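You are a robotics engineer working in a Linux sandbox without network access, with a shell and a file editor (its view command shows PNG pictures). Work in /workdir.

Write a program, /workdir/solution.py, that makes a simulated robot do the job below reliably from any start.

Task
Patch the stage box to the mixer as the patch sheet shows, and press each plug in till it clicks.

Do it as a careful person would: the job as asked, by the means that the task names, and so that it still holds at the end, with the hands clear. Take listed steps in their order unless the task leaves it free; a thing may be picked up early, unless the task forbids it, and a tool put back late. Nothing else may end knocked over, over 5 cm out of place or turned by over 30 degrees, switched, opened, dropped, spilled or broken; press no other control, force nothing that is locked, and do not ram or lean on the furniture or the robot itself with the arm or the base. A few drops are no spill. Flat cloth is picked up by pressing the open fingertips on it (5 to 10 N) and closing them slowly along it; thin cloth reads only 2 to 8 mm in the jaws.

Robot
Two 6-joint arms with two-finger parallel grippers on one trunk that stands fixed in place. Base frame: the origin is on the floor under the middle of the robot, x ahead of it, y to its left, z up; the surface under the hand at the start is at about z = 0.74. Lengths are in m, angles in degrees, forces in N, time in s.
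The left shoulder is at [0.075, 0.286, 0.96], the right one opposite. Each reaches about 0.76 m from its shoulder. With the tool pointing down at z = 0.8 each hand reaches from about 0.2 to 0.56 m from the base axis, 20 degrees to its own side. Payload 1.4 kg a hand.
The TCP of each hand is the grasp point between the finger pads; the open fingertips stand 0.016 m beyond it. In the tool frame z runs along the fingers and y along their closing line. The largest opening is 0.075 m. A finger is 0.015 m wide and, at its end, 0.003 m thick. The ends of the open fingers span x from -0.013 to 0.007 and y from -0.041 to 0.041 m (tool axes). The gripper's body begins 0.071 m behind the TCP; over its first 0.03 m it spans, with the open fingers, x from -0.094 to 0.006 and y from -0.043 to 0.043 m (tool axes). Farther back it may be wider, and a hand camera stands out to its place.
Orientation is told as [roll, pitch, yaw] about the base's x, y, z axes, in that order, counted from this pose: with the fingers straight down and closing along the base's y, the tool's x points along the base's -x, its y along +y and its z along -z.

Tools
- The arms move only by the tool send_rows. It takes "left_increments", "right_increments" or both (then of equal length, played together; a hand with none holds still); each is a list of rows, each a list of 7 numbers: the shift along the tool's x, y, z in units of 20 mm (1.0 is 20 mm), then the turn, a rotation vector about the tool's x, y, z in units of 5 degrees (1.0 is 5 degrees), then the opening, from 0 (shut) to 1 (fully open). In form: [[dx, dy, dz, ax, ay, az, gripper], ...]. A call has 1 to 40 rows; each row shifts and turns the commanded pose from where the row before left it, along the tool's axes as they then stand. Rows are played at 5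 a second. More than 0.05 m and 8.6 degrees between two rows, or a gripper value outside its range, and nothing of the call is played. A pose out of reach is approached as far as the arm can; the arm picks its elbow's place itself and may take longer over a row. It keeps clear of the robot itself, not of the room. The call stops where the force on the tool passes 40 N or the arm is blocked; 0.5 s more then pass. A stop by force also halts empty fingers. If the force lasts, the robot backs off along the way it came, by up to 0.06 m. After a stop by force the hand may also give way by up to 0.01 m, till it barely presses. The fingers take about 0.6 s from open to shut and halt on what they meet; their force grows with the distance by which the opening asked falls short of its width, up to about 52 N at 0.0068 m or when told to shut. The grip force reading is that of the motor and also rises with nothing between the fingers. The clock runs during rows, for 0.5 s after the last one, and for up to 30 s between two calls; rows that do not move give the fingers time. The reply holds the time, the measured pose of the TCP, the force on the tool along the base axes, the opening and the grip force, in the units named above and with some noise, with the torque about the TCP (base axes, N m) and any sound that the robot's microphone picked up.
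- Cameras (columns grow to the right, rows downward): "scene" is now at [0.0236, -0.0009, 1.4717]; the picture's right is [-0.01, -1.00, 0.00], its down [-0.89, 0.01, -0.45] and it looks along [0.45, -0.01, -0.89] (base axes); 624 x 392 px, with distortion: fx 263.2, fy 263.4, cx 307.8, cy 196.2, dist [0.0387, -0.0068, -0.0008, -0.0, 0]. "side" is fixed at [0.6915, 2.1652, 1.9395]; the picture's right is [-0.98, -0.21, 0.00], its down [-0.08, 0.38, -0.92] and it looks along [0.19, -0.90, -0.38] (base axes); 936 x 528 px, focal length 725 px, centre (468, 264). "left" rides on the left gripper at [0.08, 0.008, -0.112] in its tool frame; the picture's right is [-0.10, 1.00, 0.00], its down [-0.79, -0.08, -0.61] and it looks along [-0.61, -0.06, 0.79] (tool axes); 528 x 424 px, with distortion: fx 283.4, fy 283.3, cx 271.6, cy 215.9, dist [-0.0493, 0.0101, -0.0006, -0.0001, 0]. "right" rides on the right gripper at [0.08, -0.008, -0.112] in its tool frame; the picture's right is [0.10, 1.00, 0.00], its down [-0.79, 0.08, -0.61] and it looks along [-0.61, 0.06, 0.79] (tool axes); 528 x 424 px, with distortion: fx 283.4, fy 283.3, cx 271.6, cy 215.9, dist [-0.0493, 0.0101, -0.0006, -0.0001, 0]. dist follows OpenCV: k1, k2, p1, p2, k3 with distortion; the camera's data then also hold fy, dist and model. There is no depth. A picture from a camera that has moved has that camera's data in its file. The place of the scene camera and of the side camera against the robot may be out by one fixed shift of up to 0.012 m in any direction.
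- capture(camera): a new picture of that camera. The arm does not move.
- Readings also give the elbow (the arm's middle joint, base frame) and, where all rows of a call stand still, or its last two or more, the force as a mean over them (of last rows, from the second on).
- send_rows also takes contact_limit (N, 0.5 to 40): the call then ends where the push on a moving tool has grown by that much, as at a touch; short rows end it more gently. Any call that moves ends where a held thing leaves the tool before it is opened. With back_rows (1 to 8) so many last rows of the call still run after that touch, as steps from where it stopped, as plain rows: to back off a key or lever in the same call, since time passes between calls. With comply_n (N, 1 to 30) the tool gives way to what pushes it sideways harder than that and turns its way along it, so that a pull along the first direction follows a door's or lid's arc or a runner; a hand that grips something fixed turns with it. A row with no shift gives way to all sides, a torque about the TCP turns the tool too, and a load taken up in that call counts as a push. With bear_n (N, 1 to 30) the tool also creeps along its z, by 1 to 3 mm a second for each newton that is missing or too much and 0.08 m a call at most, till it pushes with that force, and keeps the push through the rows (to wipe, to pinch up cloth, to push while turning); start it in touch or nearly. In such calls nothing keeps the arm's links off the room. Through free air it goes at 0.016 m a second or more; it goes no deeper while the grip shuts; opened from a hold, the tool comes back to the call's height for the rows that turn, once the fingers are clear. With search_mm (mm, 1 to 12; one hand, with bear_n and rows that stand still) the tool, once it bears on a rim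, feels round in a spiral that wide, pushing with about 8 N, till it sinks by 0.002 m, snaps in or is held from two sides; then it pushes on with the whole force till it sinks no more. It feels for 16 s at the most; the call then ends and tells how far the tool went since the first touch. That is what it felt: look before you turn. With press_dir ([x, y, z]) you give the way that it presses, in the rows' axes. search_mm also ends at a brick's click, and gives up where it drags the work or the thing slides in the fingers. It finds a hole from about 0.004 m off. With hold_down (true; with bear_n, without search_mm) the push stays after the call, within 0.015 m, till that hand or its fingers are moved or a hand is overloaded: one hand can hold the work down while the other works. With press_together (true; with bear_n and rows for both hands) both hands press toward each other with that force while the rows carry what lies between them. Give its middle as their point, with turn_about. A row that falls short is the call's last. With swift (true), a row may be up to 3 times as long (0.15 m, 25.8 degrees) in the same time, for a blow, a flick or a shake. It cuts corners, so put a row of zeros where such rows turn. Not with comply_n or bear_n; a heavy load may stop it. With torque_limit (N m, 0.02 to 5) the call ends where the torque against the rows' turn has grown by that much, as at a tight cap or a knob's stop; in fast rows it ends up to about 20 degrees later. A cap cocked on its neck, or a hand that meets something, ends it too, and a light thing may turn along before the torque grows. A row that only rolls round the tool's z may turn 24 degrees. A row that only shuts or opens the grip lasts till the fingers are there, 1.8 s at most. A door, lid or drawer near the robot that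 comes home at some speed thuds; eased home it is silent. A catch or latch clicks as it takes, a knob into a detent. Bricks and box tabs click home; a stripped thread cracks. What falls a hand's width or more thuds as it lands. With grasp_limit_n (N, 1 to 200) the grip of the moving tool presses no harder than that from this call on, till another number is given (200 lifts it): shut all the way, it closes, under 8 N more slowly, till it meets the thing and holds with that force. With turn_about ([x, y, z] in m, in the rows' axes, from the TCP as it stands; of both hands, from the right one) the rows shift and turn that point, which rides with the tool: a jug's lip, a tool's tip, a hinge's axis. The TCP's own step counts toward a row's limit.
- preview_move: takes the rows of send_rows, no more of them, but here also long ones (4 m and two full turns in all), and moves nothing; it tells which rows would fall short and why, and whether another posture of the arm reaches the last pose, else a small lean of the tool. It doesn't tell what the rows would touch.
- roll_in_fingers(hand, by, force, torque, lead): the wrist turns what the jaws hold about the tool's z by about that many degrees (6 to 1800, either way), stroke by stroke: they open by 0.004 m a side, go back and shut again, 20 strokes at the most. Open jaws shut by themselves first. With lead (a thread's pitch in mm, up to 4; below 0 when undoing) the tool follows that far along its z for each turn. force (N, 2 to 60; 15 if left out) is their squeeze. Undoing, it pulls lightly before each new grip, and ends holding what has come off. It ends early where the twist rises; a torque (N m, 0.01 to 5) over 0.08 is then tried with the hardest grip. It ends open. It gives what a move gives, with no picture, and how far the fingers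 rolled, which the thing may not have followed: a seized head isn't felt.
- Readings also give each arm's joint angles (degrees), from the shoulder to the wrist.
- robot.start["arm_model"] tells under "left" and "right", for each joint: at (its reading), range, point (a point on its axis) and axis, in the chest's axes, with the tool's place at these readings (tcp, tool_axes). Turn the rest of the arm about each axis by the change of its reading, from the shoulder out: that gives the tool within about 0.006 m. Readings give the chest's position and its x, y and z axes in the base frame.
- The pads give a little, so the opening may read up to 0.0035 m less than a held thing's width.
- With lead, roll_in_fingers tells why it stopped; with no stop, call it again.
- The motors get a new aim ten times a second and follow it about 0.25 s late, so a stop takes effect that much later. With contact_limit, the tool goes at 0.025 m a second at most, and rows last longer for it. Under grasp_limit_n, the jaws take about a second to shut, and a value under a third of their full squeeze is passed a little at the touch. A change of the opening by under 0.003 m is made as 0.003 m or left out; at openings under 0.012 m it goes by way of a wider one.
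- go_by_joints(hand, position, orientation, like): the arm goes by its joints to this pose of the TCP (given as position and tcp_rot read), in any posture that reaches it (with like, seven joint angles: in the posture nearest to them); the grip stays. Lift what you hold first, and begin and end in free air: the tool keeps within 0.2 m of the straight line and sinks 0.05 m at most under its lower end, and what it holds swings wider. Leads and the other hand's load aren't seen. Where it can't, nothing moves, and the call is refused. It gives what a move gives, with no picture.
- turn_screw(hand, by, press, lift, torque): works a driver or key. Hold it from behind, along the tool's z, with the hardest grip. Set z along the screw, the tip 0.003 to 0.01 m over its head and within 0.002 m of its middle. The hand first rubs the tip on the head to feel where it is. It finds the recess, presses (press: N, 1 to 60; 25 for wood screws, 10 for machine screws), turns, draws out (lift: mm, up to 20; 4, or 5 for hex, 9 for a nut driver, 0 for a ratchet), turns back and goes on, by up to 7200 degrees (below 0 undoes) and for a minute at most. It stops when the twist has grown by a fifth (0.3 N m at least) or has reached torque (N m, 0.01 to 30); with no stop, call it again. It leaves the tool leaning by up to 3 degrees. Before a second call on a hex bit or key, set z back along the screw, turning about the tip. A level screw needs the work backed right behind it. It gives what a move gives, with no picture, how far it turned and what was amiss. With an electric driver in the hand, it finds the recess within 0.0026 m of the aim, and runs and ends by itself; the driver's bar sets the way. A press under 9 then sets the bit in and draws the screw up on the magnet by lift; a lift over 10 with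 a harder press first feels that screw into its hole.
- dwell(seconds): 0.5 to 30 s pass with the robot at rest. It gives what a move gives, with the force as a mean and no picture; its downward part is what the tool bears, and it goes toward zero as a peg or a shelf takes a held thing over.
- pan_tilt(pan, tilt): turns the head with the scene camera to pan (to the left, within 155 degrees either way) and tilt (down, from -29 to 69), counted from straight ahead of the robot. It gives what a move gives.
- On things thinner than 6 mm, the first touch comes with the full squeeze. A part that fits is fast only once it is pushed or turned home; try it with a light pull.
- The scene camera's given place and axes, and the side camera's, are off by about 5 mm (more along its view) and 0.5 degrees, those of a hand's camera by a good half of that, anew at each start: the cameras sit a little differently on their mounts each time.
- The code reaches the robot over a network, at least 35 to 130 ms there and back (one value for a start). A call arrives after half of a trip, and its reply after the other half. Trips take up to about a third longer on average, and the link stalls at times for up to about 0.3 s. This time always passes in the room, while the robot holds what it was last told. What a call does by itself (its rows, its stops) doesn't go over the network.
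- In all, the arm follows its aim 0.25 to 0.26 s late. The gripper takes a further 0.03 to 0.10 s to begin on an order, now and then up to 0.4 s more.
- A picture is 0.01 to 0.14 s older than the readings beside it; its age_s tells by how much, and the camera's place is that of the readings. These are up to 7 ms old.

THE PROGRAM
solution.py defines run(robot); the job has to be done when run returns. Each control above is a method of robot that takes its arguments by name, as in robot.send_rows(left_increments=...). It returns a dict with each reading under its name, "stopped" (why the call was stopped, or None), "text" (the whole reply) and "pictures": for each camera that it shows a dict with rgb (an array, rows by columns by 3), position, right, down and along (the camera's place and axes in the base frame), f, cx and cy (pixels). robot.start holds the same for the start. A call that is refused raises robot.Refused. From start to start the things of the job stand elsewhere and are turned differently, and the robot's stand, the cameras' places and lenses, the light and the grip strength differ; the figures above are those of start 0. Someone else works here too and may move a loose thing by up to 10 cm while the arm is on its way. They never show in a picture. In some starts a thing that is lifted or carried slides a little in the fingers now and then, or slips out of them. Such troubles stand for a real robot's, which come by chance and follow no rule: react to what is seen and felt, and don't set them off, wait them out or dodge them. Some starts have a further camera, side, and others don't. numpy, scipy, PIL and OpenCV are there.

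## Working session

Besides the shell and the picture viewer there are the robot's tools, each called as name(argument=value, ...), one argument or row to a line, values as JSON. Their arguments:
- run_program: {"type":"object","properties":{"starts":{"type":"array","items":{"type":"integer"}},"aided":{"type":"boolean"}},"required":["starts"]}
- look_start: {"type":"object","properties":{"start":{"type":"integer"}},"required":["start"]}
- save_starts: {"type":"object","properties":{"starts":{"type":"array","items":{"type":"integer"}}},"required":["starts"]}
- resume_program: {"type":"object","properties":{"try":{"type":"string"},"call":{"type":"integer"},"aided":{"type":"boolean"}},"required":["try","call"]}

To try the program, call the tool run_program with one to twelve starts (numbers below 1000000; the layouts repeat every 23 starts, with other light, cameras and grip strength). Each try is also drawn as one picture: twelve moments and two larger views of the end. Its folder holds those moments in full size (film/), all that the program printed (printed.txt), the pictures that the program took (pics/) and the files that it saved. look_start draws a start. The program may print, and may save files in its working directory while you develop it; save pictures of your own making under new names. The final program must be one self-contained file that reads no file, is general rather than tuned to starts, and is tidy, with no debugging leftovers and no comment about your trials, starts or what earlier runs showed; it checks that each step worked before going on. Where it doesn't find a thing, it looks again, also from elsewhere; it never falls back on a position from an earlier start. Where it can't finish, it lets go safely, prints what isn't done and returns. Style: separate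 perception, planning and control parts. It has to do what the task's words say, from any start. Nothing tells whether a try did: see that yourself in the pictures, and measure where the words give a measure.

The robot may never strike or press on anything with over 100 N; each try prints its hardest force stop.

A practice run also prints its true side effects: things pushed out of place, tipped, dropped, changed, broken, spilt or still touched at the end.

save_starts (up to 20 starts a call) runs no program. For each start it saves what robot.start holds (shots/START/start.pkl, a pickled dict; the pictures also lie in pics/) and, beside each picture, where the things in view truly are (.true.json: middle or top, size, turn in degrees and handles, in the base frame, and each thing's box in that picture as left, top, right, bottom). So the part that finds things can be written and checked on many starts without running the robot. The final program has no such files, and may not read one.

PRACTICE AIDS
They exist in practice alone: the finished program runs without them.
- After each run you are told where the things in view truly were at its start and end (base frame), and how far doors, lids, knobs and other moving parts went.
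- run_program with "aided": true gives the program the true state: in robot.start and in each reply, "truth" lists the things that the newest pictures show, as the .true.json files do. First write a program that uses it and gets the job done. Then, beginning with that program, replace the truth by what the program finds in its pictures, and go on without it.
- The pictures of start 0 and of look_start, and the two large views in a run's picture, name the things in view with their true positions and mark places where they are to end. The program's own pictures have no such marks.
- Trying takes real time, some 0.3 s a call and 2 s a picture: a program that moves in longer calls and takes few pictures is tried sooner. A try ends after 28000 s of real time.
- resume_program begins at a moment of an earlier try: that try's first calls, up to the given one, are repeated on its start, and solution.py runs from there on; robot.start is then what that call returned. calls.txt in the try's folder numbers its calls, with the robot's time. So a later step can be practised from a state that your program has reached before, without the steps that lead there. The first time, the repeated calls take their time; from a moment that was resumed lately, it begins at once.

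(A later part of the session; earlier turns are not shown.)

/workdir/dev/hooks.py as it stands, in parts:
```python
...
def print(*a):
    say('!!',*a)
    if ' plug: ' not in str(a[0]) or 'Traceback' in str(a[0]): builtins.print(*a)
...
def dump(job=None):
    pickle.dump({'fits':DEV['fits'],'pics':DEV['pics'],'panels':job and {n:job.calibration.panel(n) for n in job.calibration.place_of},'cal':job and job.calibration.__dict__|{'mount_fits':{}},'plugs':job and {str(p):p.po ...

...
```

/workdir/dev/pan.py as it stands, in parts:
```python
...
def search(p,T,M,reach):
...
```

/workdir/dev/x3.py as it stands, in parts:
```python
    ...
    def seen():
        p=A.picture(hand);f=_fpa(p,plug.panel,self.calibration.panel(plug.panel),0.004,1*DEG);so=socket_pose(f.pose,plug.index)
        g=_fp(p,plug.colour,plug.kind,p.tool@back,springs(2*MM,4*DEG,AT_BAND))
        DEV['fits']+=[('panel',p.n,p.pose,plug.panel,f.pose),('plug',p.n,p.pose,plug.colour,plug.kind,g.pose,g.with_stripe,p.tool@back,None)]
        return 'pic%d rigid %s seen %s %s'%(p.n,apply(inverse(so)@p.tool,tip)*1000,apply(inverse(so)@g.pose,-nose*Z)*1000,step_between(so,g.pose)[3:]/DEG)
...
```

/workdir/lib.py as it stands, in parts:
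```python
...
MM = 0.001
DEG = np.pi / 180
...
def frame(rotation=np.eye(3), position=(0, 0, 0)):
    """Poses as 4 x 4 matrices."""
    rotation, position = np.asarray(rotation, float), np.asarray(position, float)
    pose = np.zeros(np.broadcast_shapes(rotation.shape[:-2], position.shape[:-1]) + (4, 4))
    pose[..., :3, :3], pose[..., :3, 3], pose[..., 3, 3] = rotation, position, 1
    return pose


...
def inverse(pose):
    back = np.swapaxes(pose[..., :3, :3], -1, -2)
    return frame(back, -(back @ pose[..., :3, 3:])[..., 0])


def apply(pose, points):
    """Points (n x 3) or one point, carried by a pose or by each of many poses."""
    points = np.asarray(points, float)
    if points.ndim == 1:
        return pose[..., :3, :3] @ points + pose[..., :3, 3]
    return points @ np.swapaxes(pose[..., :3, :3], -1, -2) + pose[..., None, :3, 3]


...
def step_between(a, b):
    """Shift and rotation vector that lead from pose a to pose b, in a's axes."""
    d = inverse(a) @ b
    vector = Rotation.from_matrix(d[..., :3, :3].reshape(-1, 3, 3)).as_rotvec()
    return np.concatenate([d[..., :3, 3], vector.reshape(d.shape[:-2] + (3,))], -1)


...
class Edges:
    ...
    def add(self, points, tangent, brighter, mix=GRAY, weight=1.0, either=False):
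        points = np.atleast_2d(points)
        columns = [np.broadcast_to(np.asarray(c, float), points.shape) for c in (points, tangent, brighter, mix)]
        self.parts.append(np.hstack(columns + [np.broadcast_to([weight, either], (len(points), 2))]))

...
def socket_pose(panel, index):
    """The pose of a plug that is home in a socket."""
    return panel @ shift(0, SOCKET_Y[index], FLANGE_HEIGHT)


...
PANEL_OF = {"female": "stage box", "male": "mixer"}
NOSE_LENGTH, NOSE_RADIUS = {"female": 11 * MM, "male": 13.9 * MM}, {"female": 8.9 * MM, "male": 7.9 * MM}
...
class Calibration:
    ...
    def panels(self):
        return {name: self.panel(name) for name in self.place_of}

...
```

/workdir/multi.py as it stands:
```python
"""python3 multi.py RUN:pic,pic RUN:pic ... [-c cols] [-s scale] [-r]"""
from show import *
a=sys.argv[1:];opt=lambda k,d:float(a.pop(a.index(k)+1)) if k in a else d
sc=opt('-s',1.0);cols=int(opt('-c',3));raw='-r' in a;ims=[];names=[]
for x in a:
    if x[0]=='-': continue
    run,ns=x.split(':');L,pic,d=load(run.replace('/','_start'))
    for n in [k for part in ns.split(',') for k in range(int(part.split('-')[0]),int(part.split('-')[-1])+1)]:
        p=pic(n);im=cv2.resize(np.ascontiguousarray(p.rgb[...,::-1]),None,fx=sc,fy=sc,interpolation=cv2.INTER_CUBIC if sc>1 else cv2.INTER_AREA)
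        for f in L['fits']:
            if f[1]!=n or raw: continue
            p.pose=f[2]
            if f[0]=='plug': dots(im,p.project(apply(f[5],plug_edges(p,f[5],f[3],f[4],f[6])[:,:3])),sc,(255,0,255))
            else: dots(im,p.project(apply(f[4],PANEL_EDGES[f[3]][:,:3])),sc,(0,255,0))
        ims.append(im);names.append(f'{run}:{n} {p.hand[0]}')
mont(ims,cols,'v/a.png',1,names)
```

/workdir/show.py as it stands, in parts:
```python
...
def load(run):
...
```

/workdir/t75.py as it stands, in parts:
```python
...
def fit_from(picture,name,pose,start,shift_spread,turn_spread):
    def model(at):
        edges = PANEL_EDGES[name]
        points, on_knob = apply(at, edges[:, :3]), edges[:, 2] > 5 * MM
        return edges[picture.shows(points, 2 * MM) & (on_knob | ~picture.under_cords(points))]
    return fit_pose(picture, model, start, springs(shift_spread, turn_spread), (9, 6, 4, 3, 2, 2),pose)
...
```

```bash
cd /workdir && cat > t76.py <<'EOF'
from t75 import *
IDX={'female':dict(red=0,blue=1,yellow=2,green=4,orange=5),'male':dict(red=2,blue=0,yellow=5,green=1,orange=4)}
def track(p,name,pose):
    f=fit_from(p,name,pose,pose,3.5*MM,.7*DEG)
    for r in (5,10):
        if f.share<0.75: f=max([f]+[fit_from(p,name,pose,frame(position=r*MM*w)@pose,3.5*MM,.7*DEG) for w in (X,-X,Y,-Y,Z,-Z)],key=lambda f:f.merit)
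    return f
def one(run):
    L,pic,d=load(run);txt=open(d+'/log.txt').read().split('\n');out=[]
    starts=[i for i,l in enumerate(txt) if '> try_socket' in l]
    for i in starts:
        ind=len(txt[i])-len(txt[i].lstrip());j=i+1
        while j<len(txt) and len(txt[j])-len(txt[j].lstrip())>ind: j+=1
        blk=txt[i:j];colour,kind=txt[i].split()[2:4]
        k3=[k for k,l in enumerate(blk) if l.strip().startswith('press 3N')]
        if not k3: continue
        pn=lambda ls:[int(re.match(r' *pic(\d+)',l)[1]) for l in ls if re.match(r' *pic(\d+)',l)]
        n0=pn(blk[:k3[0]])[-1];tips=[]
        kd=[k for k,l in enumerate(blk) if '> drive_home' in l]
        ns=[n0]+sorted(set(pn(blk[k3[0]:kd[0] if kd else None])))
        for n in ns:
            ok=[l for l in blk if l.strip().startswith('pic%d '%n) and ' fit ' in l][-1]
            f=[f for f in L['fits'] if f[0]=='plug' and f[1]==n][-1]
            p=pic(n);name=PANEL_OF[kind];fit=track(p,name,p.panels[name])
            pose=f[7] if 'BAD' in ok else f[5]
            tips.append((apply(inverse(socket_pose(fit.pose,IDX[kind][colour])),apply(pose,-NOSE_LENGTH[kind]*Z))*1000,fit.share,'BAD' in ok))
        presses=[(int(m[1]),np.array(m[2].split(),float)) for l in blk for m in [re.match(r' *press (\d+)N \[(.*)\]',l)] if m]
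        ks=[k for k,l in enumerate(blk) if 'snap' in l]
        click=int(re.match(r' *press (\d+)',[l for l in blk[ks[0]:] if l.strip().startswith('press')][0])[1]) if ks else None
        out.append(dict(run=run,n=n0,colour=colour,kind=kind,tips=tips,driven=bool(kd),click=click,presses=presses,stop=sum('STOP' in l for l in blk)))
    return out
if __name__=='__main__':
    runs=[d.split('/')[1] for r in ('032','034','035','040') for d in sorted(glob.glob('runs/%s_*'%r))]
    R=sum(Pool(2).map(one,runs),[]);pickle.dump(R,open('tries.pkl','wb'));print(len(R))
EOF
time python3 t76.py; cat > t77.py <<'EOF'
import pickle,numpy as np
np.set_printoptions(precision=1,suppress=True,linewidth=200)
R=pickle.load(open('tries.pkl','rb'))
for kind in ('female','male'):
    S=[r for r in R if r['kind']==kind and not(r['run']=='040_start94' and 33<r['n']<145) and not (r['run']=='040_start110' and r['n']>260)]
    ok=[r for r in S if r['click'] is not None]
    print(kind,len(S),'clicked',len(ok),np.unique([r['click'] for r in ok],return_counts=True))
    d=np.array([[-t[0][2] for t in r['tips']] for r in ok if len(r['tips'])==3]);print(' depth pct',np.percentile(d,[0,2,10,25,50,75,90,100],axis=0).T)
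    for r in S:
        if len(r['tips'])==3 and (r['click'] is None or -r['tips'][2][0][2]<2.5):
            print(' ',r['run'][:3],r['run'][9:],r['n'],r['colour'][0],*['%s%s'%(t[0],'B' if t[2] else '' if t[1]>.7 else '?') for t in r['tips']],'drv' if r['driven'] else '',r['click'] or '','STOP'*r['stop'],[round(p[1][2]) for p in r['presses'][:8]] if r['driven'] else '')
EOF
python3 t77.py | cut -c1-150
```

```text
564
female 280 clicked 240 (array([10, 14, 18, 22, 26, 30]), array([ 6, 58, 93, 75,  7,  1]))
 depth pct [[-4.2 -3.8 -3.5 -2.9 -2.3 -1.7 -1.   1.1]
 [-0.4 -0.2  0.2  0.5  0.7  1.1  1.6  3.2]
 [ 1.   1.5  1.8  2.1  2.7  3.2  3.5  4.9]]
  032 59 27 g [-0.5  1.   4.1] [ 1.8 -1.7  0.6] [ 2.  -1.8  0.3]    
  032 59 61 o [-0.3  1.   2.8] [-0.7 -0.  -0.5] [-0.8 -0.1 -1.8] drv 22  [10, 7, 4, 2, 0, -7, 0]
  032 59 90 y [-0.1  0.1  3.8] [-0.8 -0.  -1. ] [-1.  -0.1 -2.3] drv 18  [9, 6, 4, 2, -5, 1]
  032 59 104 r [-0.2 -0.   2. ] [-1.  -0.   0.2] [-1.   0.  -2.2] drv 22  [10, 7, 5, 4, 3, -5, 0]
  032 61 34 g [ 0.5 -0.   2. ] [-1.1  0.3 -0.9] [-0.7  0.2 -1.9] drv 22  [9, 7, 4, 2, 0, -7, 0]
  032 61 49 b [-0.4 -0.4  2.3] [-0.4 -0.2  0.2] [-0.1 -0.  -1.8] drv 22  [10, 6, 3, 0, -4, -10, 0]
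  032 61 94 y [-0.9 -0.1  1.2] [-0.9 -0.1  0.1] [-0.8 -0.1 -2.1] drv 18  [10, 6, 4, 2, -4, 1]
  032 61 108 r [0.6 1.1 3.2] [-0.4 -0.1 -0.7] [-0.1 -0.1 -2.4] drv 22  [9, 6, 4, 3, -1, -6, 0]
  032 62 35 g [ 0.2 -0.3  1.5] [ 1.3 -2.   0. ] [ 1.3 -2.   0. ]    
  032 62 40 g [0.4 1.2 2.5] [-1.1  0.7 -0.5] [-1.1  0.7 -1.8] drv 22  [9, 6, 3, 1, -3, -10, 0]
  032 62 66 o [-0.2  0.6  3.6] [-0.4  0.  -0.5] [-0.5  0.  -2. ] drv 18  [9, 6, 3, 1, -5, 1]
  032 62 97 y [ 2.1 -0.4  4.7] [ 2.6 -4.2  4.5] [ 3.4 -8.5  2.1]    
  032 62 103 y [-0.6 -0.3  1.4] [ 0.1 -0.1 -1.2] [-0.2 -0.1 -2.4] drv 22  [9, 6, 4, 3, 2, -6, 0]
  032 63 59 o [0.3 0.3 3.2] [-0.4 -0.  -0.6] [-0.6 -0.1 -1.8] drv 22  [10, 7, 4, 3, 2, -5, 0]
  032 63 102 r [-0.7 -0.5  2.7] [-0.1 -0.1 -0.8] [-0.1 -0.1 -1.5]    
  032 63 107 r [-0.3  0.8  2.1] [ 0.1 -0.1 -1. ] [-0.  -0.2 -1.6]    
  032 63 112 r [ 0.9 -0.4  1.3] [ 0.1 -0.1 -1.3] [ 0.1 -0.1 -1.6]    
  032 63 117 r [-1.4  1.1  0.7] [ 0.  -0.1 -0.4] [ 0.  -0.1 -1.9] drv 22  [10, 7, 4, 2, -1, -8, 0]
  032 64 36 g [0.  0.6 2. ] [2.2 1.8 1.1] [2.3 1.8 1.1]    
  032 64 41 g [-1.1  0.7  1.7] [-0.8  0.2 -0.6] [-0.8  0.2 -1.7] drv 22  [10, 7, 4, 2, 0, -6, 1]
  032 64 78 o [0.6 0.7 0.5] [-0.3 -0.1 -1.1] [-0.3 -0.1 -1.8]    
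  032 64 83 o [ 0.8 -0.3  2.5] [-0.5 -0.  -0.6] [-0.7 -0.2 -1.6] drv 22  [10, 8, 5, 3, 1, -6, 1]
  032 65 50 o [-1.4 -0.1  1.6] [-1.6 -0.1 -0.6] [-1.2 -0.1 -2. ] drv 18  [8, 6, 3, 0, -6, 0]
  032 65 104 b [0.9 0.7 4.2] [-0.6  0.4 -0.9] [-0.7  0.4 -2.3] drv 22  [8, 4, 2, -1, -3, -12, -1]
  032 73 64 o [0.3 0.3 3.3] [2.4 1.2 0.8] [2.5 1.2 0.7]    
  032 73 69 o [-0.8  0.7  2.2] [-0.9 -0.2 -0.7] [-0.7 -0.1 -2.4] drv 18  [9, 7, 4, 3, -2, 0]
  032 73 97 y [0.5 0.6 4.3] [-0.6 -0.  -0.9] [-0.7 -0.1 -1.5]    
  032 73 102 y [-0.7  0.7  2.5] [-0.9 -0.1  0.4] [-0.6 -0.1 -1.5] drv 22  [10, 7, 4, 3, 0, -7, 0]
  032 77 108 r [-0.2 -0.9  3.8] [-0.5  0.1  0.1] [ 1.2 -0.4 -2. ] drv 14  [10, 6, 3, -3, 2]
  032 78 63 o [0.2 1.1 3.6] [-0.7 -0.7 -0.8] [-0.8 -0.7 -2.4] drv 22  [9, 6, 4, 2, -2, -8, 0]
  032 78 106 r [0.  1.  2.3] [-1.   0.1  0.1] [-0.8  0.1 -2.2] drv 22  [9, 5, 3, -1, -3, -10, 0]
  032 81 34 g [0.1 1.1 2.4] [-0.7  0.4 -0.9] [-0.7  0.4 -2.2] drv 18  [10, 7, 3, 2, -4, 1]
  032 81 75 r [1.  0.4 2.6] [-0.1 -0.1 -0.7] [ 0.  -0.1 -1.6] drv 18  [9, 6, 2, -1, -8, 0]
  032 81 121 o [-0.9  0.1  0.9] [-0.9  0.1 -0.8] [-1.   0.1 -2.4] drv 18  [9, 6, 3, -1, -6, 1]
  032 83 56 o [ 0.3 -0.9  1.8] [-1.2 -0.1 -0.1] [-1.2 -0.1 -2.2] drv 18  [10, 6, 3, 1, -5, 1]
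  034 67 117 r [-0.7  0.4  1.1] [-1.2  0.2 -0.7] [-1.4  0.3 -1.8] drv 22  [9, 6, 2, -1, -5, -11, -1]
  034 68 61 o [0.1 1.  3.1] [1.9 1.3 0.2] [1.9 1.3 0.2]    
  034 68 67 o [ 0.6 -0.2  2. ] [-0.7 -0.3 -0.8] [-0.8 -0.4 -1.9] drv 22  [10, 8, 5, 4, 2, -6, 0]
  034 68 97 y [-0.7  0.4  2.6] [1.9 1.7 0.6] [1.9 1.7 0.6]    
  034 69 35 g [ 0.2 -0.4  2.4] [-1.3  1.1 -0.9] [-1.5  1.2 -1.9] drv 22  [9, 6, 3, 1, -1, -8, -1]
  034 69 67 o [ 0.5 -0.9  2.2] [-1.2 -0.3 -0.5] [-1.5 -0.3 -1.5] drv 18  [9, 7, 4, 1, -6, 1]
  034 69 100 y [-0.6 -0.2  1.9] [-1.3 -0.1 -1.1] [-1.5 -0.2 -2.2] drv 18  [8, 6, 2, 0, -6, 0]
  034 69 115 r [ 0.1 -1.   1.6] [-0.3 -0.2 -0.3] [-0.6 -0.2 -1.7] drv 22  [9, 6, 3, 1, -1, -8, 0]
  034 70 35 g [ 0.  -0.6  2.9] [-0.9  0.5 -1. ] [-0.9  0.5 -2.2] drv 26  [9, 7, 4, 3, 0, -3, -9, 0]
  034 70 112 r [0.7 0.2 5.1] [ 4.9 -0.2  4.9] [7.  1.5 4.7]    
  034 70 117 r [2.  0.2 5. ] [7.6 2.7 2.9] [ 4.9 -6.1  2.9] drv  STOP [13, 10, 6, 4, 0, 27, 16, 18]
  034 70 125 r [ 3.2 -1.6  4.9] [ 4.6 -2.2  4.1] [ 4.4 -3.   3.8] drv  STOP [14, 10, 7, 4, 0, 26, 15, 16]
  034 70 131 r [-0.2  0.2  4.5] [-1.2  0.4 -1. ] [-1.4  0.5 -1.7]    
  034 70 136 r [ 3.6 -1.5  5.4] [5.3 2.5 1. ] [5.2 2.5 0.9]    
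  034 70 142 r [-2.3 -0.2  5.2] [ 1.7 -2.1  4. ] [ 0.8 -3.   4.2]    
  034 70 150 r [ 0.9 -0.6  3.7] [ 4.  -0.2  0.4] [3.7 0.  0.4]    
  034 70 156 r [ 0.1 -0.1  3.6] [-0.7  0.3 -0.4] [-0.3  0.  -1.9] drv 22  [8, 6, 2, -1, -3, -11, 0]
  034 71 31 g [-0.4  0.7  1.8] [-0.4  0.1 -0.2] [-0.7  0.4 -2.5] drv 22  [10, 5, 2, -2, -4, -12, 0]
  034 72 58 o [ 0.1 -0.5  2. ] [-0.6  2.5  0.6] [-0.7  2.4  0.6]    
  034 74 34 g [ 0.  -0.4  1.4] [-0.2  0.1 -0.4] [-0.4  0.1 -1.5] drv 22  [9, 7, 3, 0, -4, -10, 0]
  034 74 62 o [0.6 0.2 1.7] [-0.8 -0.1 -0.4] [-0.9 -0.  -1.7] drv 18  [10, 7, 4, 1, -5, 1]
  034 75 30 g [1.1 0.3 3.1] [-0.7  0.1 -0.3] [-0.9  0.2 -2. ] drv 22  [9, 6, 3, 0, -2, -10, 0]
  034 75 74 r [0.7 0.7 2.2] [-0.7 -0.1 -0.7] [-1.  -0.1 -2. ] drv 22  [10, 7, 5, 4, 0, -5, 1]
  034 75 116 o [ 0.3 -0.7  3. ] [-0.9 -0.9 -1.4] [-0.9 -0.9 -2.4] drv 18  [9, 6, 2, -3, -7, 0]
  034 76 63 o [ 0.2 -0.6  2.3] [-0.9 -0.1 -0.7] [-0.8 -0.1 -2.2] drv 18  [10, 8, 5, 4, -3, 1]
  034 76 108 r [-0.8  0.6  3. ] [-0.5  0.2 -0.5] [-0.9  0.4 -2.3] drv 22  [9, 6, 3, 0, -5, -11, 0]
  034 79 45 b [-0.2 -0.7  3.6] [-0.6 -0.3 -1.6] [-1.3 -1.  -1.9]    
  034 79 50 b [-0.9  0.9  0.7] [-0.7 -0.5 -0.5] [-1.5 -1.2 -2. ] drv 22  [8, 6, 3, 1, -1, -9, -1]
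  034 79 107 r [ 0.4 -0.1  2.5] [-1.1  0.3 -1.7] [-1.2  0.4 -2.4]    
  034 80 92 y [ 0.1 -0.2  2.6] [-0.8 -0.  -1.8] [-0.9 -0.  -2.1]    
  034 80 97 y [-0.8  0.1  3.5] [-0.9 -0.1 -0.6] [-1.  -0.1 -2.5] drv 22  [9, 7, 4, 4, 1, -5, 0]
  034 85 55 b [ 0.9 -0.2  3.9] [-0.8 -0.4 -0.5] [-1.  -0.5 -1.9] drv 22  [10, 7, 3, 2, 1, -7, 0]
  034 85 65 o [0.4 0.1 3.4] [-0.7  0.1 -0.4] [-0.7  0.1 -2.1] drv 22  [10, 6, 3, 1, -1, -8, 0]
  034 85 98 y [-0.3  0.2  5.1] [ 2.7 -3.2  2.4] [ 1.9 -5.   0.7]    
  035 100 100 y [ 0.3 -0.   2.3] [-1.  -0.1 -0.6] [-1.1 -0.1 -1.9] drv 18  [10, 8, 6, 5, 0, 1]
  035 101 31 g [ 0.2 -0.3  2. ] [-0.6  0.1 -0.4] [-0.6  0.2 -1.6] drv 30  [9, 7, 4, 1, -2, -5, -9, -16]
  035 101 45 b [-0.7  0.4  2.6] [-0.5 -0.1 -0.1] [-0.3 -0.1 -2.3] drv 22  [11, 6, 4, 1, -1, -8, 2]
  035 101 102 r [-1.   0.4  1. ] [-0.9  0.4 -0.9] [-1.   0.4 -2.5] drv 14  [9, 5, 2, -5, 1]
  035 104 35 g [0.6 0.5 2.9] [-0.9  0.4 -0.6] [-1.   0.5 -2. ] drv 26  [9, 6, 3, 1, 0, -3, -10, 0]
  035 104 64 o [ 0.3 -0.2  1.5] [-0.6 -0.1 -1.2] [-0.6 -0.1 -2.2] drv 22  [9, 6, 3, 1, 0, -8, -1]
  035 104 145 y [ 0.3 -0.1  1.9]B [ 0.4  0.3 -1. ]B [ 0.3  0.3 -2.3]B drv 18  [9, 7, 3, 2, -4, 1]
  035 106 28 g [-1.   0.6  0.8] [-0.7  0.4 -0.6] [-0.5  0.4 -1.9] drv 22  [10, 7, 4, 2, 0, -8, 0]
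  035 106 108 r [-0.2 -0.3  2.4] [-1.1  0.3  0.1] [-1.2  0.4 -1.6] drv 22  [10, 7, 5, 2, 0, -7, 0]
  035 108 90 y [-0.1  0.7  1.5] [-1.3 -0.2  0.4] [-1.5 -0.2 -1.7] drv 22  [10, 7, 4, 4, 2, -5, 0]
  035 108 106 r [ 0.2 -0.5  3. ] [-0.6  0.6 -0.8] [-0.5  0.6 -2. ] drv 26  [9, 7, 3, 1, -2, -6, -12, -1]
  035 82 41 b [ 0.  -0.8  1.9] [-1.2 -0.9 -0.7] [-1.2 -0.9 -2. ] drv 18  [9, 6, 2, 0, -8, 0]
  035 82 84 y [-0.   0.8  2.9] [-1.4 -0.1 -0.2] [-1.3 -0.1 -1.1] drv 22  [10, 7, 4, 2, 0, -8, 0]
  035 82 102 r [0.6 0.1 2.4] [-0.8 -0.  -0.3] [-1.1  0.  -1.5] drv 22  [9, 7, 6, 4, 2, -5, 0]
  035 84 27 g [ 0.2 -0.   2.3] [-1.1  0.9 -1.5] [-1.1  0.9 -2.3] drv 22  [8, 6, 3, 2, 0, -5, 0]
  035 84 104 r [0.1 0.5 1.7] [-0.3  0.  -0.2] [-0.5  0.2 -2. ] drv 22  [9, 6, 4, 1, -2, -7, 1]
  035 86 43 b [-0.5 -0.4  3.4] [0.2 1.8 0.5] [0.3 1.8 0.5]    
  035 86 50 b [-0.2 -0.8  2.1] [-1.1 -0.6 -0.5] [-1.2 -0.7 -2.4] drv 14  [9, 5, 2, -6, -1]
  035 86 95 y [-0.1  0.2  2.9] [-0.2  0.  -0.3] [-0.4 -0.1 -1.9] drv 14  [9, 7, 3, -4, 0]
  035 86 111 r [ 2.2 -4.5  5.8]? [13.7 -8.4  1.1] [13.3 -8.2  1.3]    
  035 86 118 r [0.8 0.6 3.6] [-0.5 -0.1 -0.4] [-0.6  0.  -2.1] drv 22  [9, 7, 4, 2, -1, -8, 1]
  035 87 32 g [-0.3 -0.6  2.4] [-0.4  0.  -0.3] [-0.5 -0.  -2.1] drv 14  [10, 7, 3, -4, 1]
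  035 87 65 o [ 0.6 -0.3  2.9] [-1.3 -0.1 -0.4] [-1.4 -0.1 -1.6] drv 22  [10, 8, 5, 3, 0, -6, 1]
  035 87 118 r [0.  0.6 3.2] [-0.9 -0.1 -0.7] [-0.8 -0.1 -1.7] drv 22  [9, 7, 4, 2, 0, -8, 0]
  035 88 84 b [0.4 0.5 2.3] [-0.3  0.  -1.5] [-1.  -0.1 -2. ]    
  035 88 89 b [-0.3  1.2  3.1] [-0.7 -0.  -0.5] [-0.7 -0.  -1.6] drv 26  [9, 6, 2, -1, -3, -7, -14, -1]
  035 89 32 g [ 0.4 -0.1  2.2] [-1.7  0.7 -0.6] [-1.8  0.7 -2.5] drv 22  [10, 6, 3, 2, 0, -8, 0]
  035 89 107 y [ 0.6 -1.1  2.6] [-1.4 -0.1 -0.7] [-1.5 -0.1 -1.8] drv 18  [9, 7, 4, 2, -5, 0]
  035 96 63 o [ 0.7 -1.1  3. ] [-1.1 -1.  -1.1] [-1.3 -1.2 -2. ] drv 22  [9, 7, 3, 1, -3, -10, 0]
  035 96 98 y [0.7 0.6 3. ] [-0.9  0.  -0.8] [-1.2 -0.1 -2.2] drv 18  [9, 7, 5, 3, -3, 1]
  035 96 118 r [-0.4  1.1  3.3] [-0.6 -0.1 -1.2] [-0.8 -0.  -1.4]    
  040 107 41 b [-0.2 -0.   3. ] [-1.1 -0.3 -0.9] [-1.5 -0.4 -2.4] drv 22  [9, 6, 3, 0, -1, -9, 0]
  040 107 99 r [ 2.5 -1.   5. ] [3.2 0.9 4.5] [6.5 7.  3.6]    
  040 107 106 r [2.  0.1 4.6] [2.7 0.  4.2] [5.  5.4 3.8]    
  040 107 113 r [ 3.2 -1.   4.4] [ 3.4 -1.3  4.3] [ 3.3 -1.   3.5]    
  040 110 39 g [-0.4  1.1  1.3] [-0.2  0.1 -0.6] [-0.4  0.1 -2.4] drv 18  [10, 6, 3, 1, -5, 0]
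  040 110 57 b [-0.5 -0.7  1.4] [-0.5 -0.1 -1.3] [-0.5 -0.1 -2.4] drv 14  [9, 7, 4, 0, 2]
  040 110 71 o [0.5 0.8 2. ] [-1.1 -0.   0. ] [-1.2 -0.  -1.2] drv 22  [10, 8, 5, 3, 2, -6, 1]
  040 110 101 y [0.4 0.2 2.5] [-1.3 -0.1 -0.4] [-1.2 -0.1 -1.7] drv 22  [10, 8, 5, 4, 0, -6, 1]
  040 123 38 g [0.9 0.3 2. ] [-0.2  0.1 -0.7] [-0.4  0.1 -2.2] drv 18  [10, 8, 5, 4, 0, 2]
  040 123 57 b [-0.5 -0.   0.4] [-0.4 -0.  -1.3] [-0.5 -0.  -2.2] drv 18  [8, 6, 3, 1, -6, 0]
  040 124 36 g [-0.2  1.1  3.3] [-1.9  0.6 -0.4] [-2.1  0.7 -1.8] drv 22  [10, 7, 4, 1, 0, -8, 0]
  040 124 50 b [ 0.6 -0.8  2. ] [-0.9 -0.3 -0.3] [-1.  -0.4 -2.2] drv 18  [10, 6, 3, 1, -6, 1]
  040 124 99 y [-0.8  0.   2.6] [-1.7 -0.   0.2] [-1.7 -0.  -1.1] drv 22  [10, 7, 5, 3, 1, -7, 1]
  040 124 113 r [-0.1 -0.3  3.6] [-0.7  0.2  0.1] [-0.7  0.2 -2.4] drv 18  [9, 5, 3, -1, -8, 1]
  040 127 48 b [0.1 0.3 3.6] [ 0.1  0.  -1. ] [-0.2 -0.1 -2.3] drv 18  [9, 6, 3, 0, -6, 0]
  040 127 65 o [-0.3 -0.6  2.6] [-1.2 -0.1 -0.8] [-1.2 -0.1 -1.8] drv 18  [8, 6, 3, 1, -5, 0]
  040 127 112 r [0.2 0.1 2.7] [-0.2 -0.1 -0.3] [-0.2 -0.1 -2.1] drv 22  [9, 5, 1, -1, -4, -12, 0]
  040 131 48 b [ 0.1 -0.8  1.6] [-0.7 -0.4 -0.7] [-1.2 -1.  -2.1] drv 22  [9, 5, 4, 1, -1, -9, -1]
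  040 131 91 y [-1.7  8.9  3.2] [-2.6  8.8  1.6] [-2.9  8.8  1.7] drv  STOPSTOP [12, 11, 10, 9, 6, 1, -1, -2]
  040 131 97 y [ 0.2 -0.1  1.4] [-0.6 -0.   0.4] [-0.7  0.  -2.3] drv 22  [11, 7, 6, 4, 3, -5, 1]
  040 131 111 r [0.3 0.1 3.8] [-0.6  0.5 -1. ] [-0.5  0.4 -2.3] drv 22  [10, 7, 4, 1, 0, -7, 0]
  040 90 51 b [ 0.9 -0.   3.6] [-1.1 -0.8 -0.1] [-1.3 -0.9 -1.6] drv 22  [9, 6, 2, -1, -5, -12, 0]
  040 90 65 o [-0.9  0.2  1.6] [-1.3 -0.1 -0.5] [-1.1 -0.1 -1.1]    
  040 90 70 o [-0.6  0.9  2.1] [-1.  -0.1  0.4] [-1.  -0.1 -1. ] drv 22  [10, 7, 4, 1, 0, -8, 0]
  040 90 115 r [-0.   1.   0.8] [-0.9  0.2 -0.3] [-0.8  0.1 -2.1] drv 14  [9, 5, 2, -6, 0]
  040 92 72 o [2.3 0.6 2. ] [3.2 0.4 1.6] [3.2 0.4 1.5]    
  040 92 79 o [2.3 0.2 1.6] [ 3.  -0.5  1.5] [ 2.9 -0.5  1.5]    
  040 92 86 o [3.4 0.8 2.3] [5.4 0.8 1.6] [5.3 0.8 1.4]    
  040 92 93 o [0.9 0.  2.3] [-0.8 -0.1 -0.4] [-1.2 -0.2 -1.5] drv 18  [10, 8, 4, 2, -5, 2]
  040 92 145 r [-1.1  0.3  0.9] [-1.   0.4 -0.6] [-1.4  0.4 -1.9] drv 22  [9, 6, 3, 0, -3, -11, 0]
  040 94 29 g [ 1.1 -0.2  3.5] [ 2.9 -0.3  0.3] [ 3.  -0.4  0.3] drv  STOPSTOP [10, 8, 6, 4, 2, -2, 17, -25]
  040 94 226 r [0.5 0.4 2.7] [-0.9  0.8 -1. ] [-0.8  0.7 -1.6]    
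  040 94 231 r [0.3 0.9 2.7] [-1.2  1.  -0.9] [-1.1  1.  -1.8] drv 26  [9, 6, 3, 1, -3, -6, -16, -2]
  040 94 260 g [ 1.1 -0.2  2.9] [-0.6  0.2 -0.2] [-1.6  0.6 -1.8] drv 18  [10, 6, 3, -1, -9, 0]
  040 97 33 g [-0.6 -0.1  2.5] [-0.9  0.  -0.2] [-1.1 -0.  -1.7] drv 18  [10, 6, 2, -1, -9, 0]
  040 97 47 b [ 0.7 -0.6  3.6] [-0.4 -0.2 -0.7] [-0.4 -0.2 -1.6] drv 26  [9, 7, 4, 1, -1, -5, -11, 0]
  040 97 94 y [ 0.3 -0.6  2.9] [ 4.3 -2.1  2.8] [ 4.2 -2.4  2.3]    
  040 97 101 y [ 1.4 -3.4  1.8] [ 2.7 -2.8 -0.1] [ 2.6 -2.9 -0. ]    
  040 99 35 g [0.2 0.5 2.3] [-0.9  0.4 -0.9] [-0.9  0.4 -2. ] drv 22  [10, 7, 4, 3, 1, -6, 0]
  040 99 63 o [-0.4 -0.1  1.9] [-1.1 -0.  -0.4] [-1.2 -0.1 -2.2] drv 18  [10, 7, 5, 3, -4, 1]
male 257 clicked 236 (array([10, 14, 18, 22, 26]), array([ 10,  71, 107,  45,   3]))
 depth pct [[-4.6 -3.8 -3.3 -2.8 -2.3 -1.8 -1.2 -0.2]
 [ 0.5  0.7  1.1  1.4  1.7  2.   2.5  3.7]
 [ 2.   2.5  2.9  3.1  4.   5.4  6.   7.2]]
  032 66 148 y [ 0.6 -0.   2.1] [-0.3 -0.5 -1.1] [-0.2 -0.4 -2. ] drv 22  [12, 10, 4, 2, -2, -7, 2]
  032 66 163 b [-0.1 -0.3  1.4] [-0.  -0.  -1.5] [-0.3  0.  -2.3] drv 22  [12, 9, 4, 2, 0, -6, 1]
  032 73 150 y [-0.9 -0.1  1.5] [-0.  -0.7 -3. ] [ 0.  -0.6 -4.9] drv   [11, 9, 4, 1, -1, -1, -3, -6]
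  032 73 160 y [-0.1  0.4  1.1] [-0.3 -0.1 -2.2] [-0.2 -0.2 -4.6] drv  STOP [12, 9, 5, 2, 0, 0, -2, -5]
  032 73 214 y [0.2 0.8 2. ] [ 2.6  1.2 -0.3] [ 2.6  1.2 -0.4]    
  032 81 189 g [0.  0.5 0.8] [-0.4 -0.1 -0.8] [-0.6 -0.1 -2.1] drv 18  [12, 10, 5, 4, -1, 2]
  034 72 78 o [-0.2 -0.   1.8] [2.6 2.2 0.7] [2.7 2.2 0.8]    
  035 106 170 g [-0.4  0.2  2.3] [-0.4  0.  -0.7] [-0.5  0.  -2.5] drv 18  [12, 10, 5, 4, 0, 2]
  035 82 167 g [1.1 1.3 3.9] [ 3.1 -0.9  3.2] [5.2 1.7 2.2]?    
  035 87 161 b [-0.2  1.   2. ] [ 1.9 -1.7  1.4] [ 1.9 -1.7  1.4]    
  035 89 136 r [1.  0.5 1.4] [ 1.3 -1.9  0.8] [ 1.2 -1.8  0.8]    
  035 96 79 o [-0.4  1.4  3.8] [-0.1  5.7  0.7] [-0.2  5.7  0.6]    
  040 103 136 y [ 0.9 -0.5  2.9] [ 0.9 -1.8 -0.5] [ 0.9 -1.8 -0.5]    
  040 110 181 b [-1.   1.   1.7] [-0.8  0.3 -1.6] [-0.9  0.3 -2.1]    
  040 110 202 g [-1.4  7.5  2. ] [-1.6  7.3  2.2] [-1.6  7.3  2.1]    
  040 110 209 g [-6.   5.8  5.5] [2.1 5.1 1.7] [2.2 5.1 1.5]    
  040 110 216 g [2.5 8.  1.8] [2.6 7.7 1.8] [2.7 7.7 1.7] drv  STOP [15, 15, 14, 14, 12, 9, 5, 5]
  040 110 223 g [-1.2  7.3  2. ] [-0.4  5.9  1.8] [-0.4  5.9  1.7] drv  STOP [15, 14, 14, 13, 12, 8, 5, 5]
  040 110 230 g [2.1 7.  2. ] [2.8 6.1 2. ] [2.9 6.1 1.9]    
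  040 110 237 g [-8.8  6.1  6.8] [-1.1  5.1  1.7] [-1.2  5.1  1.8]    
  040 110 245 g [0.3 8.1 1.5] [-5.5  8.9  1.3] [-5.4  8.9  1.1] drv   [11, 10, 9, 9, 7, 6, 1, 1]
  040 110 253 g [-4.2  8.2  6.7] [0.5 5.5 2. ] [0.6 5.5 1.8]    
  040 110 259 g [2.4 6.9 1.6] [4.2 6.  1.4] [4.3 6.  1.3] drv  STOPSTOP [16, 15, 14, 14, 13, 7, 6, 5]
  040 131 186 g [15.3  2.2  6. ] [ -0.3   7.9 -20.1]B [  2.8   5.  -28.4]B drv   [-4, -14, -14, -17, -18, -22, -22, -24]
  040 92 176 y [1.9 0.4 1.9] [2.9 0.4 0.6] [2.9 0.4 0.6]    
real	1m1.925s
user	1m35.937s
sys	0m3.090s
```

```bash
cd /workdir && for s in 124 127 97; do grep -n "STOP" runs/040_start$s/log.txt | cut -c1-200; done; sed -n 917,934p runs/040_start94/log.txt | cut -c1-250;  grep -n -B14 -A3 "STOP" runs/040_start97/log.txt | cut -c1-220
```

```text
188: #322 left {} t406 F [-0.5 -0.1  0.2] w 0.0 STOP stopped in row 5 (left hand): the held thing left the tool; the commanded pose is now the measured one ['stopped in row 5 (left hand): the held thi
523: #993 left {} t1202 F [ 0.2 -0.1  0.1] w 0.0 STOP stopped in row 5 (left hand): the held thing left the tool; the commanded pose is now the measured one ['stopped in row 5 (left hand): the held th
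184: #314 left {} t409 F [ 0.  -0.4 -0.6] w 0.0 STOP stopped in row 5 (left hand): the held thing left the tool; the commanded pose is now the measured one ['stopped in row 5 (left hand): the held thi
637: #1115 left {} t1315 F [ 0.2 -1.5 -1.9] w 0.0295 STOP stopped in row 1 (left hand): the force on the tool passed its limit at 43 N (the readings are from after the stop); the commanded pose is now
> pick orange female plug call753 t812 cpu81
 > locate orange female plug call753 t812 cpu81
   found orange male fr0.73 s0.98 n78 sc4.0 st1 [202.9 219.3 749.2] [ 0.6 -0.8 -0. ]
   found yellow male fr0.53 s1.00 n81 sc4.0 st1 [219.1 380.2 751.5] [ 1.  -0.1 -0. ]
  scan pic159 om[217 202 749] ym[241 378 751]
  pic159 left fit orange female share 0.84 n76 sc4.0 fr0.72 st1 [-12.5 -43.   -8.2  35.7   6.1   3.2] 
  pic159 mixer share 0.69 n86/124 [-3.2 -1.2 -5.   0.2  0.1  0.7]
  pic159 stage box share 1.00 n42/42 [-2.4 -0.8 -4.3  0.5 -0.2 -0.8]
 picks ['5.2 left R37 b100 f-14 o38', '5.6 left R36 b85 f-1 o38']
 pic160 left fit orange female share 0.90 n81 sc4.0 fr0.73 st1 [10.4 -2.2  7.7 -0.6 -6.4 -1.8] 
 settle [ 1.  -0.6  1.2  0.   0.1  0.1]
 pic161 left fit orange female share 0.86 n77 sc4.0 fr0.70 st1 [-0.4  0.1 -0.3  0.2 -0.1 -0.1] 
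 #765 left {} t829 F [1.4 0.  2.8] w 0.0379 STOP stopped in row 3 (left hand): the force on the tool passed its limit at 40 N (the readings are from after the stop); the commanded pose is now the measured one ['stopped in row 3 (left hand): the force
 follow FAILED lag [-1.1  0.  -1.2  0.   0.  -0.2] left miss [ 0.6  4.3 -6.5 -1.2  0.5 -0.1] goal [227.8 190.5 755.8] q [ 26.7  16.7 145.7  12.3  75.3 -23.9] now [ 26.2  15.4 145.2  14.2  76.6 -24.3]
!! orange female plug: the left hand did not get to its place
> recover orange female plug call765 t829 cpu85
> pick orange female plug call776 t840 cpu85
 > locate orange female plug call776 t840 cpu85
623-   press 0N [-0.3  0.2  0.2  0.4  0.2  0.1]
624- follow lag [-5.1  0.  -8.2] F [-1.5  0.4 -0.5]
625-> pick blue male plug call1100 t1291 cpu84
626- > locate blue male plug call1100 t1291 cpu84
627-   found blue male fr0.69 s0.89 n46 sc3.5 st0 [361.7   6.5 749.1] [ 1.  -0.2  0. ]
628-  scan pic154 bm[383   2 749]
629-  pic154 mixer share 1.00 n117/117 [-2.1 -0.2  0.2  0.  -0.1 -0.4]
630-  pic154 stage box share 0.93 n113/122 [-2.9 -0.1  0.7  0.3  0.2 -0.1]
631- picks ['3.6 left N4 b135 f-174 o38', '3.6 left N5 b125 f-174 o38']
632- settle [ 0.   0.7  1.8 -0.1  0.3  0.2]
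633- #1112 left {} t1312 F [-13.6  10.3  15.8] w 0.0379   []
634- #1113 left {} t1313 F [-10.4   6.4  13.6] w 0.0379   []
635- #1114 left {} t1314 F [-14.1   7.7  19. ] w 0.0379   []
636- settle [ 0.7  1.3 -6.2 -0.5  0.8  0.7]
637: #1115 left {} t1315 F [ 0.2 -1.5 -1.9] w 0.0295 STOP stopped in row 1 (left hand): the force on the tool passed its limit at 43 N (the readings are from after the stop); the commanded pose is now the measured one ['
638- grip w29.5
639-!! blue male plug: the blue male plug is not in the left hand
640-> recover blue male plug call1115 t1315 cpu90
```

```bash
cd /workdir && cat > t78.py <<'EOF'
import glob,re
for d in [d for r in ('032','034','035','040') for d in sorted(glob.glob('runs/%s_*'%r))]:
    txt=open(d+'/log.txt').read().split('\n')
    for i in [i for i,l in enumerate(txt) if '> insert' in l]:
        j=i+1
        while j<len(txt) and txt[j].startswith(' '): j+=1
        blk=txt[i:j];s='';last=None;n0=None
        for l in blk:
            m=re.match(r' *pic(\d+) \w+ fit',l)
            if m:
                c='B' if 'BAD' in l else 's' if 'st0' in l else '.'
                if last==m[1]: s=s[:-1]+c
                else: s+=c.lower() if c=='B' else c
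                last=m[1];n0=n0 or last
            elif 'try_socket' in l: s+=' '
            elif 'snap' in l: s+='!'
        if re.search('[bBs]',s[1:]): print(d[5:],n0,txt[i].split()[2:4],s[:70])
EOF
python3 t78.py
```

```text
032_start66 96 ['yellow', 'female'] . s....!
032_start73 147 ['yellow', 'male'] s ssssssss s
032_start73 157 ['yellow', 'male'] s ssssssss s
032_start73 167 ['yellow', 'male'] s s
032_start78 140 ['yellow', 'male'] . sssBs!
035_start104 142 ['yellow', 'female'] . .bbbb!
040_start131 181 ['green', 'male'] . .....BBB B
040_start131 191 ['green', 'male'] BBB
040_start131 194 ['green', 'male'] BBBB
040_start94 26 ['green', 'female'] . .....BB BBBBBB BBBBBBB BBBBBB BBBBBBB BBBBBBBB
040_start94 68 ['green', 'female'] B BBBBBB BBBBBB BBBBBBB BBBBBBB BBBBBBB BBBBBB
040_start94 108 ['green', 'female'] B BBBBBB BBBBBB BBBBBB BBBBBB BBBBBB BBBBBB
040_start94 257 ['green', 'female'] . .bss.!
```

```bash
cd /workdir && cat > t79.py <<'EOF'
from t76 import *
def one(run):
    L,pic,d=load(run);out=[];txt=open(d+'/log.txt').read().split('\n');seen=set();S=[];ins=False
    for i,l in enumerate(txt):
        if not l.startswith(' '): ins=l.startswith('> insert')
        if 'find_panel_again' in l: ins=False
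        m=re.match(r' *pic(\d+) (mixer|stage box) share ([\d.]+)',l)
        if not m or not ins or int(m[1]) in seen: continue
        n=int(m[1]);seen.add(n)
        if float(m[3])>=0.75: S.append(float(m[3]));continue
        p=pic(n);name=m[2];pose=p.panels[name];f=track(p,name,pose);S.append(f.share)
        if f.share<0.72: out.append('%s %d %s %s -> %.2f n%.0f %s %s'%(run,n,name[0],m[3],f.share,f.count,step_between(pose,f.pose)[:3]*1000,'' if any('sight_socket' in x for x in txt[i+1:i+4]) else 'MOVED'))
    return out,S
if __name__=='__main__':
    R=Pool(2).map(one,[d.split('/')[1] for r in ('032','034','035','040') for d in sorted(glob.glob('runs/%s_*'%r))])
    for o,S in R: print(*o,sep='\n',end='\n'*bool(o))
    S=np.concatenate([S for o,S in R]);print(len(S),np.percentile(S,[.5,1,2,5,10,50])*100)
EOF
python3 t79.py; cat src/00_head.py
```

```text
032_start73 31 s 0.12 -> 0.16 n20 [-9.   2.7  2.9] MOVED
034_start80 197 s 0.50 -> 0.49 n89 [10.   0.1  0.3] 
034_start80 198 s 0.58 -> 0.58 n73 [9.7 0.1 0.9] 
035_start82 169 m 0.37 -> 0.54 n67 [-2.2 -0.7 -5.4] 
035_start86 109 s 0.13 -> 0.34 n59 [-3.7  2.  -9.6] 
035_start86 110 s 0.22 -> 0.50 n87 [-1.3  1.4 -9.2] 
035_start86 111 s 0.23 -> 0.33 n58 [-6.7  6.1 -5.7] 
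035_start96 28 s 0.08 -> 0.08 n9 [-13.4   3.8   2.8] MOVED
3121 [76.6 79.  82.  84.6 88.  95. ]
"""Patches the stage box to the mixer as the patch sheet shows.

The arms calibrate themselves on the two panels and the sheet is read. Each plug is then picked off the table,
passed from hand to hand until one hand holds its rear end the right way round, lined up over its socket by that
hand's camera and pressed home. Lengths are in metres and angles in radians, unless a name says otherwise.
"""
from collections import namedtuple
from contextlib import suppress
from copy import copy
from functools import lru_cache

import cv2
import numpy as np
from scipy.spatial import ConvexHull
from scipy.spatial.transform import Rotation

HANDS = ("left", "right")
OTHER = {"left": "right", "right": "left"}
SIDE = {"left": 1, "right": -1}
MM = 0.001
DEG = np.pi / 180
X, Y, Z = np.eye(3)


class Trouble(Exception):
    """A step did not work out."""


class PanelMoved(Trouble):
    """A panel was not seen in its place."""


class HeldUp(Trouble):
    """Something held an arm back on its way."""

    def __init__(self, hand):
        super().__init__(f"the {hand} arm was held up on its way")
        self.hand = hand
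```

```bash
cd /workdir && python3 multi.py 034/80:197,198 035/82:169 035/86:109-111 -s 0.75 -c 3 -r; grep -n "pic19[6-9]\|pic20[0-2]" runs/034_start80/log.txt | cut -c1-140;  grep -n "pic1\(0[7-9]\|1[0-5]\) st" runs/035_start86/log.txt | cut -c1-140; grep -n "pic1\(6[7-9]\|7[0-2]\) mi" runs/035_start82/log.txt | cut -c1-140
```

```text
783: pic196 right fit blue female share 0.91 n59 sc3.2 fr0.19 st1 [ 2.6  1.1 -0.8 -1.4  3.1 -0.3] 
786: pic197 right fit blue female share 0.92 n60 sc3.2 fr0.16 st1 [ 0.8  0.  -0.8 -0.3  2.4  0. ] 
788: pic197 stage box share 0.50 n89/180 [ 1.3 -1.2 -1.6  0.2  0.1 -0. ]
789: pic197 stage box share 0.13 n20/154 [-9.6 -0.2  4.   0.5 -0.1  0.4]
808:  pic198 right fit blue female share 0.90 n56 sc3.2 fr0.27 st1 [ 0.9 -0.4  1.  -0.4 -0.8 -0.7] 
810:  pic198 stage box share 0.58 n73/127 [ 0.7 -1.  -0.5 -0.   0.1 -0.4]
811:  pic198 stage box share 0.14 n16/115 [-8.8 -0.2  5.1  0.7 -1.4  1. ]
814: pic199 mixer share 0.99 n265/267 [ 0.7  0.4  1.1 -0.1 -0.2  0.1]
815: pic199 left fit orange male share 0.97 n57 sc3.3 fr0.27 st1 [-0.4 -0.1 -0.6  0.9  1.4  3.1] 
817: pic199 left fit red male share 0.93 n68 sc3.9 fr0.27 st1 [-0.2  0.  -0.9  0.6  1.6 -0.8] 
819: pic199 left fit yellow male share 0.95 n42 sc3.2 fr0.26 st0 [ 1.5  0.7  1.9  0.4 -0.4  0. ] 
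821: pic199 left fit blue male share 0.91 n67 sc3.6 fr0.21 st1 [ 0.1 -0.1 -0.1  0.4  0.7  0.8] 
823: pic199 left fit green male share 0.91 n67 sc3.9 fr0.29 st1 [ 0.2 -0.1 -0.7  0.6  3.7 -0.2] 
825: pic200 mixer share 0.99 n253/255 [-0.5  0.7  0.1  0.1 -0.1  0. ]
826: pic200 right fit orange male share 0.88 n65 sc3.9 fr0.15 st1 [ 0.1 -0.1 -1.7 -2.1  1.7  2.2] 
828: pic200 right fit red male share 0.95 n62 sc3.3 fr0.25 st1 [-0.2  0.1 -0.8 -1.1  1.  -0.5] 
830: pic200 right fit yellow male share 0.86 n62 sc4.0 fr0.25 st1 [ 0.7  0.2 -1.3 -0.8  3.3  2.9] 
832: pic200 right fit blue male share 0.88 n39 sc2.9 fr0.27 st1 [ 0.1 -0.3  1.3  0.9  0.4 -4.7] 
834: pic200 right fit green male share 0.98 n59 sc2.9 fr0.32 st1 [-0.3  0.1 -0.1 -1.2  3.5  1. ] 
836: pic201 mixer share 1.00 n262/263 [ 0.4 -1.7  2.1 -0.5 -0.1  0. ]
837: pic201 left fit yellow male share 0.94 n67 sc3.9 fr0.28 st1 [ 0.2 -0.1 -0.2  1.3  3.5  3.4] 
839: pic202 mixer share 1.00 n282/282 [ 0.7 -0.6  0.   0.  -0.3 -0. ]
840: pic202 right fit yellow male share 0.88 n64 sc3.8 fr0.22 st1 [ 0.3  0.2  0.1 -0.1  3.2  3.9] 
414:  pic107 stage box share 0.85 n143/167 [-0.7  4.8 -3.   0.3  0.1  0.8]
419:  pic108 stage box share 0.51 n98/190 [ 3.7 -2.1 -7.6 -1.2  3.7 -1.3]
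420:  pic108 stage box share 0.22 n40/184 [-0.3 -0.5 -2.  -0.7  2.4 -1.5]
425:  pic109 stage box share 0.13 n22/171 [-0.2  2.4  0.7 -0.9 -1.2 -0.6]
426:  pic109 stage box share 0.11 n21/184 [ 0.5 -8.  -2.8 -3.1  1.9 -5.9]
431:  pic110 stage box share 0.22 n40/180 [ 1.9  0.5 -0.2 -0.3 -0.5 -0.4]
432:  pic110 stage box share 0.18 n32/178 [-4.2 -3.8 -0.9 -2.7  0.3 -5.2]
437:  pic111 stage box share 0.23 n41/181 [ 1.2  2.  -0.6  0.1 -0.3  0.1]
438:  pic111 stage box share 0.13 n24/184 [-3.7 -1.7 -0.9 -0.2  2.4 -4. ]
444:  pic112 stage box share 0.25 n45/183 [ 2.3 -2.7 -3.2 -0.4  0.1 -1.3]
445:  pic112 stage box share 0.18 n33/183 [-6.   1.2  0.1 -0.9  1.3 -2.4]
450:  pic113 stage box share 0.19 n35/180 [-4.4  3.   1.9  0.1 -1.   0.1]
451:  pic113 stage box share 0.25 n46/182 [-3.  -1.   0.3 -2.3 -1.  -2.1]
732:  pic167 mixer share 0.97 n124/128 [-1.3  0.3 -1.2  0.2  0.3  0. ]
737:  pic168 mixer share 0.94 n121/128 [-2.3  0.7 -1.8  0.1  0.5  0. ]
742:  pic169 mixer share 0.37 n51/140 [ 0.9  0.3 -2.  -0.2 -0.1  0.2]
743:  pic169 mixer share 0.27 n35/129 [-3.9 -0.8  3.1 -1.8 -0.3 -0.7]
750:  pic170 mixer share 0.94 n144/154 [-1.9  1.  -0.3  0.3  0.4  0.2]
757:  pic171 mixer share 0.95 n134/141 [-0.6  0.5  0.2  0.3  0.1  0. ]
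763:  pic172 mixer share 0.94 n128/136 [ 0.2 -0.4  0.1  0.2  0.  -0.1]
```

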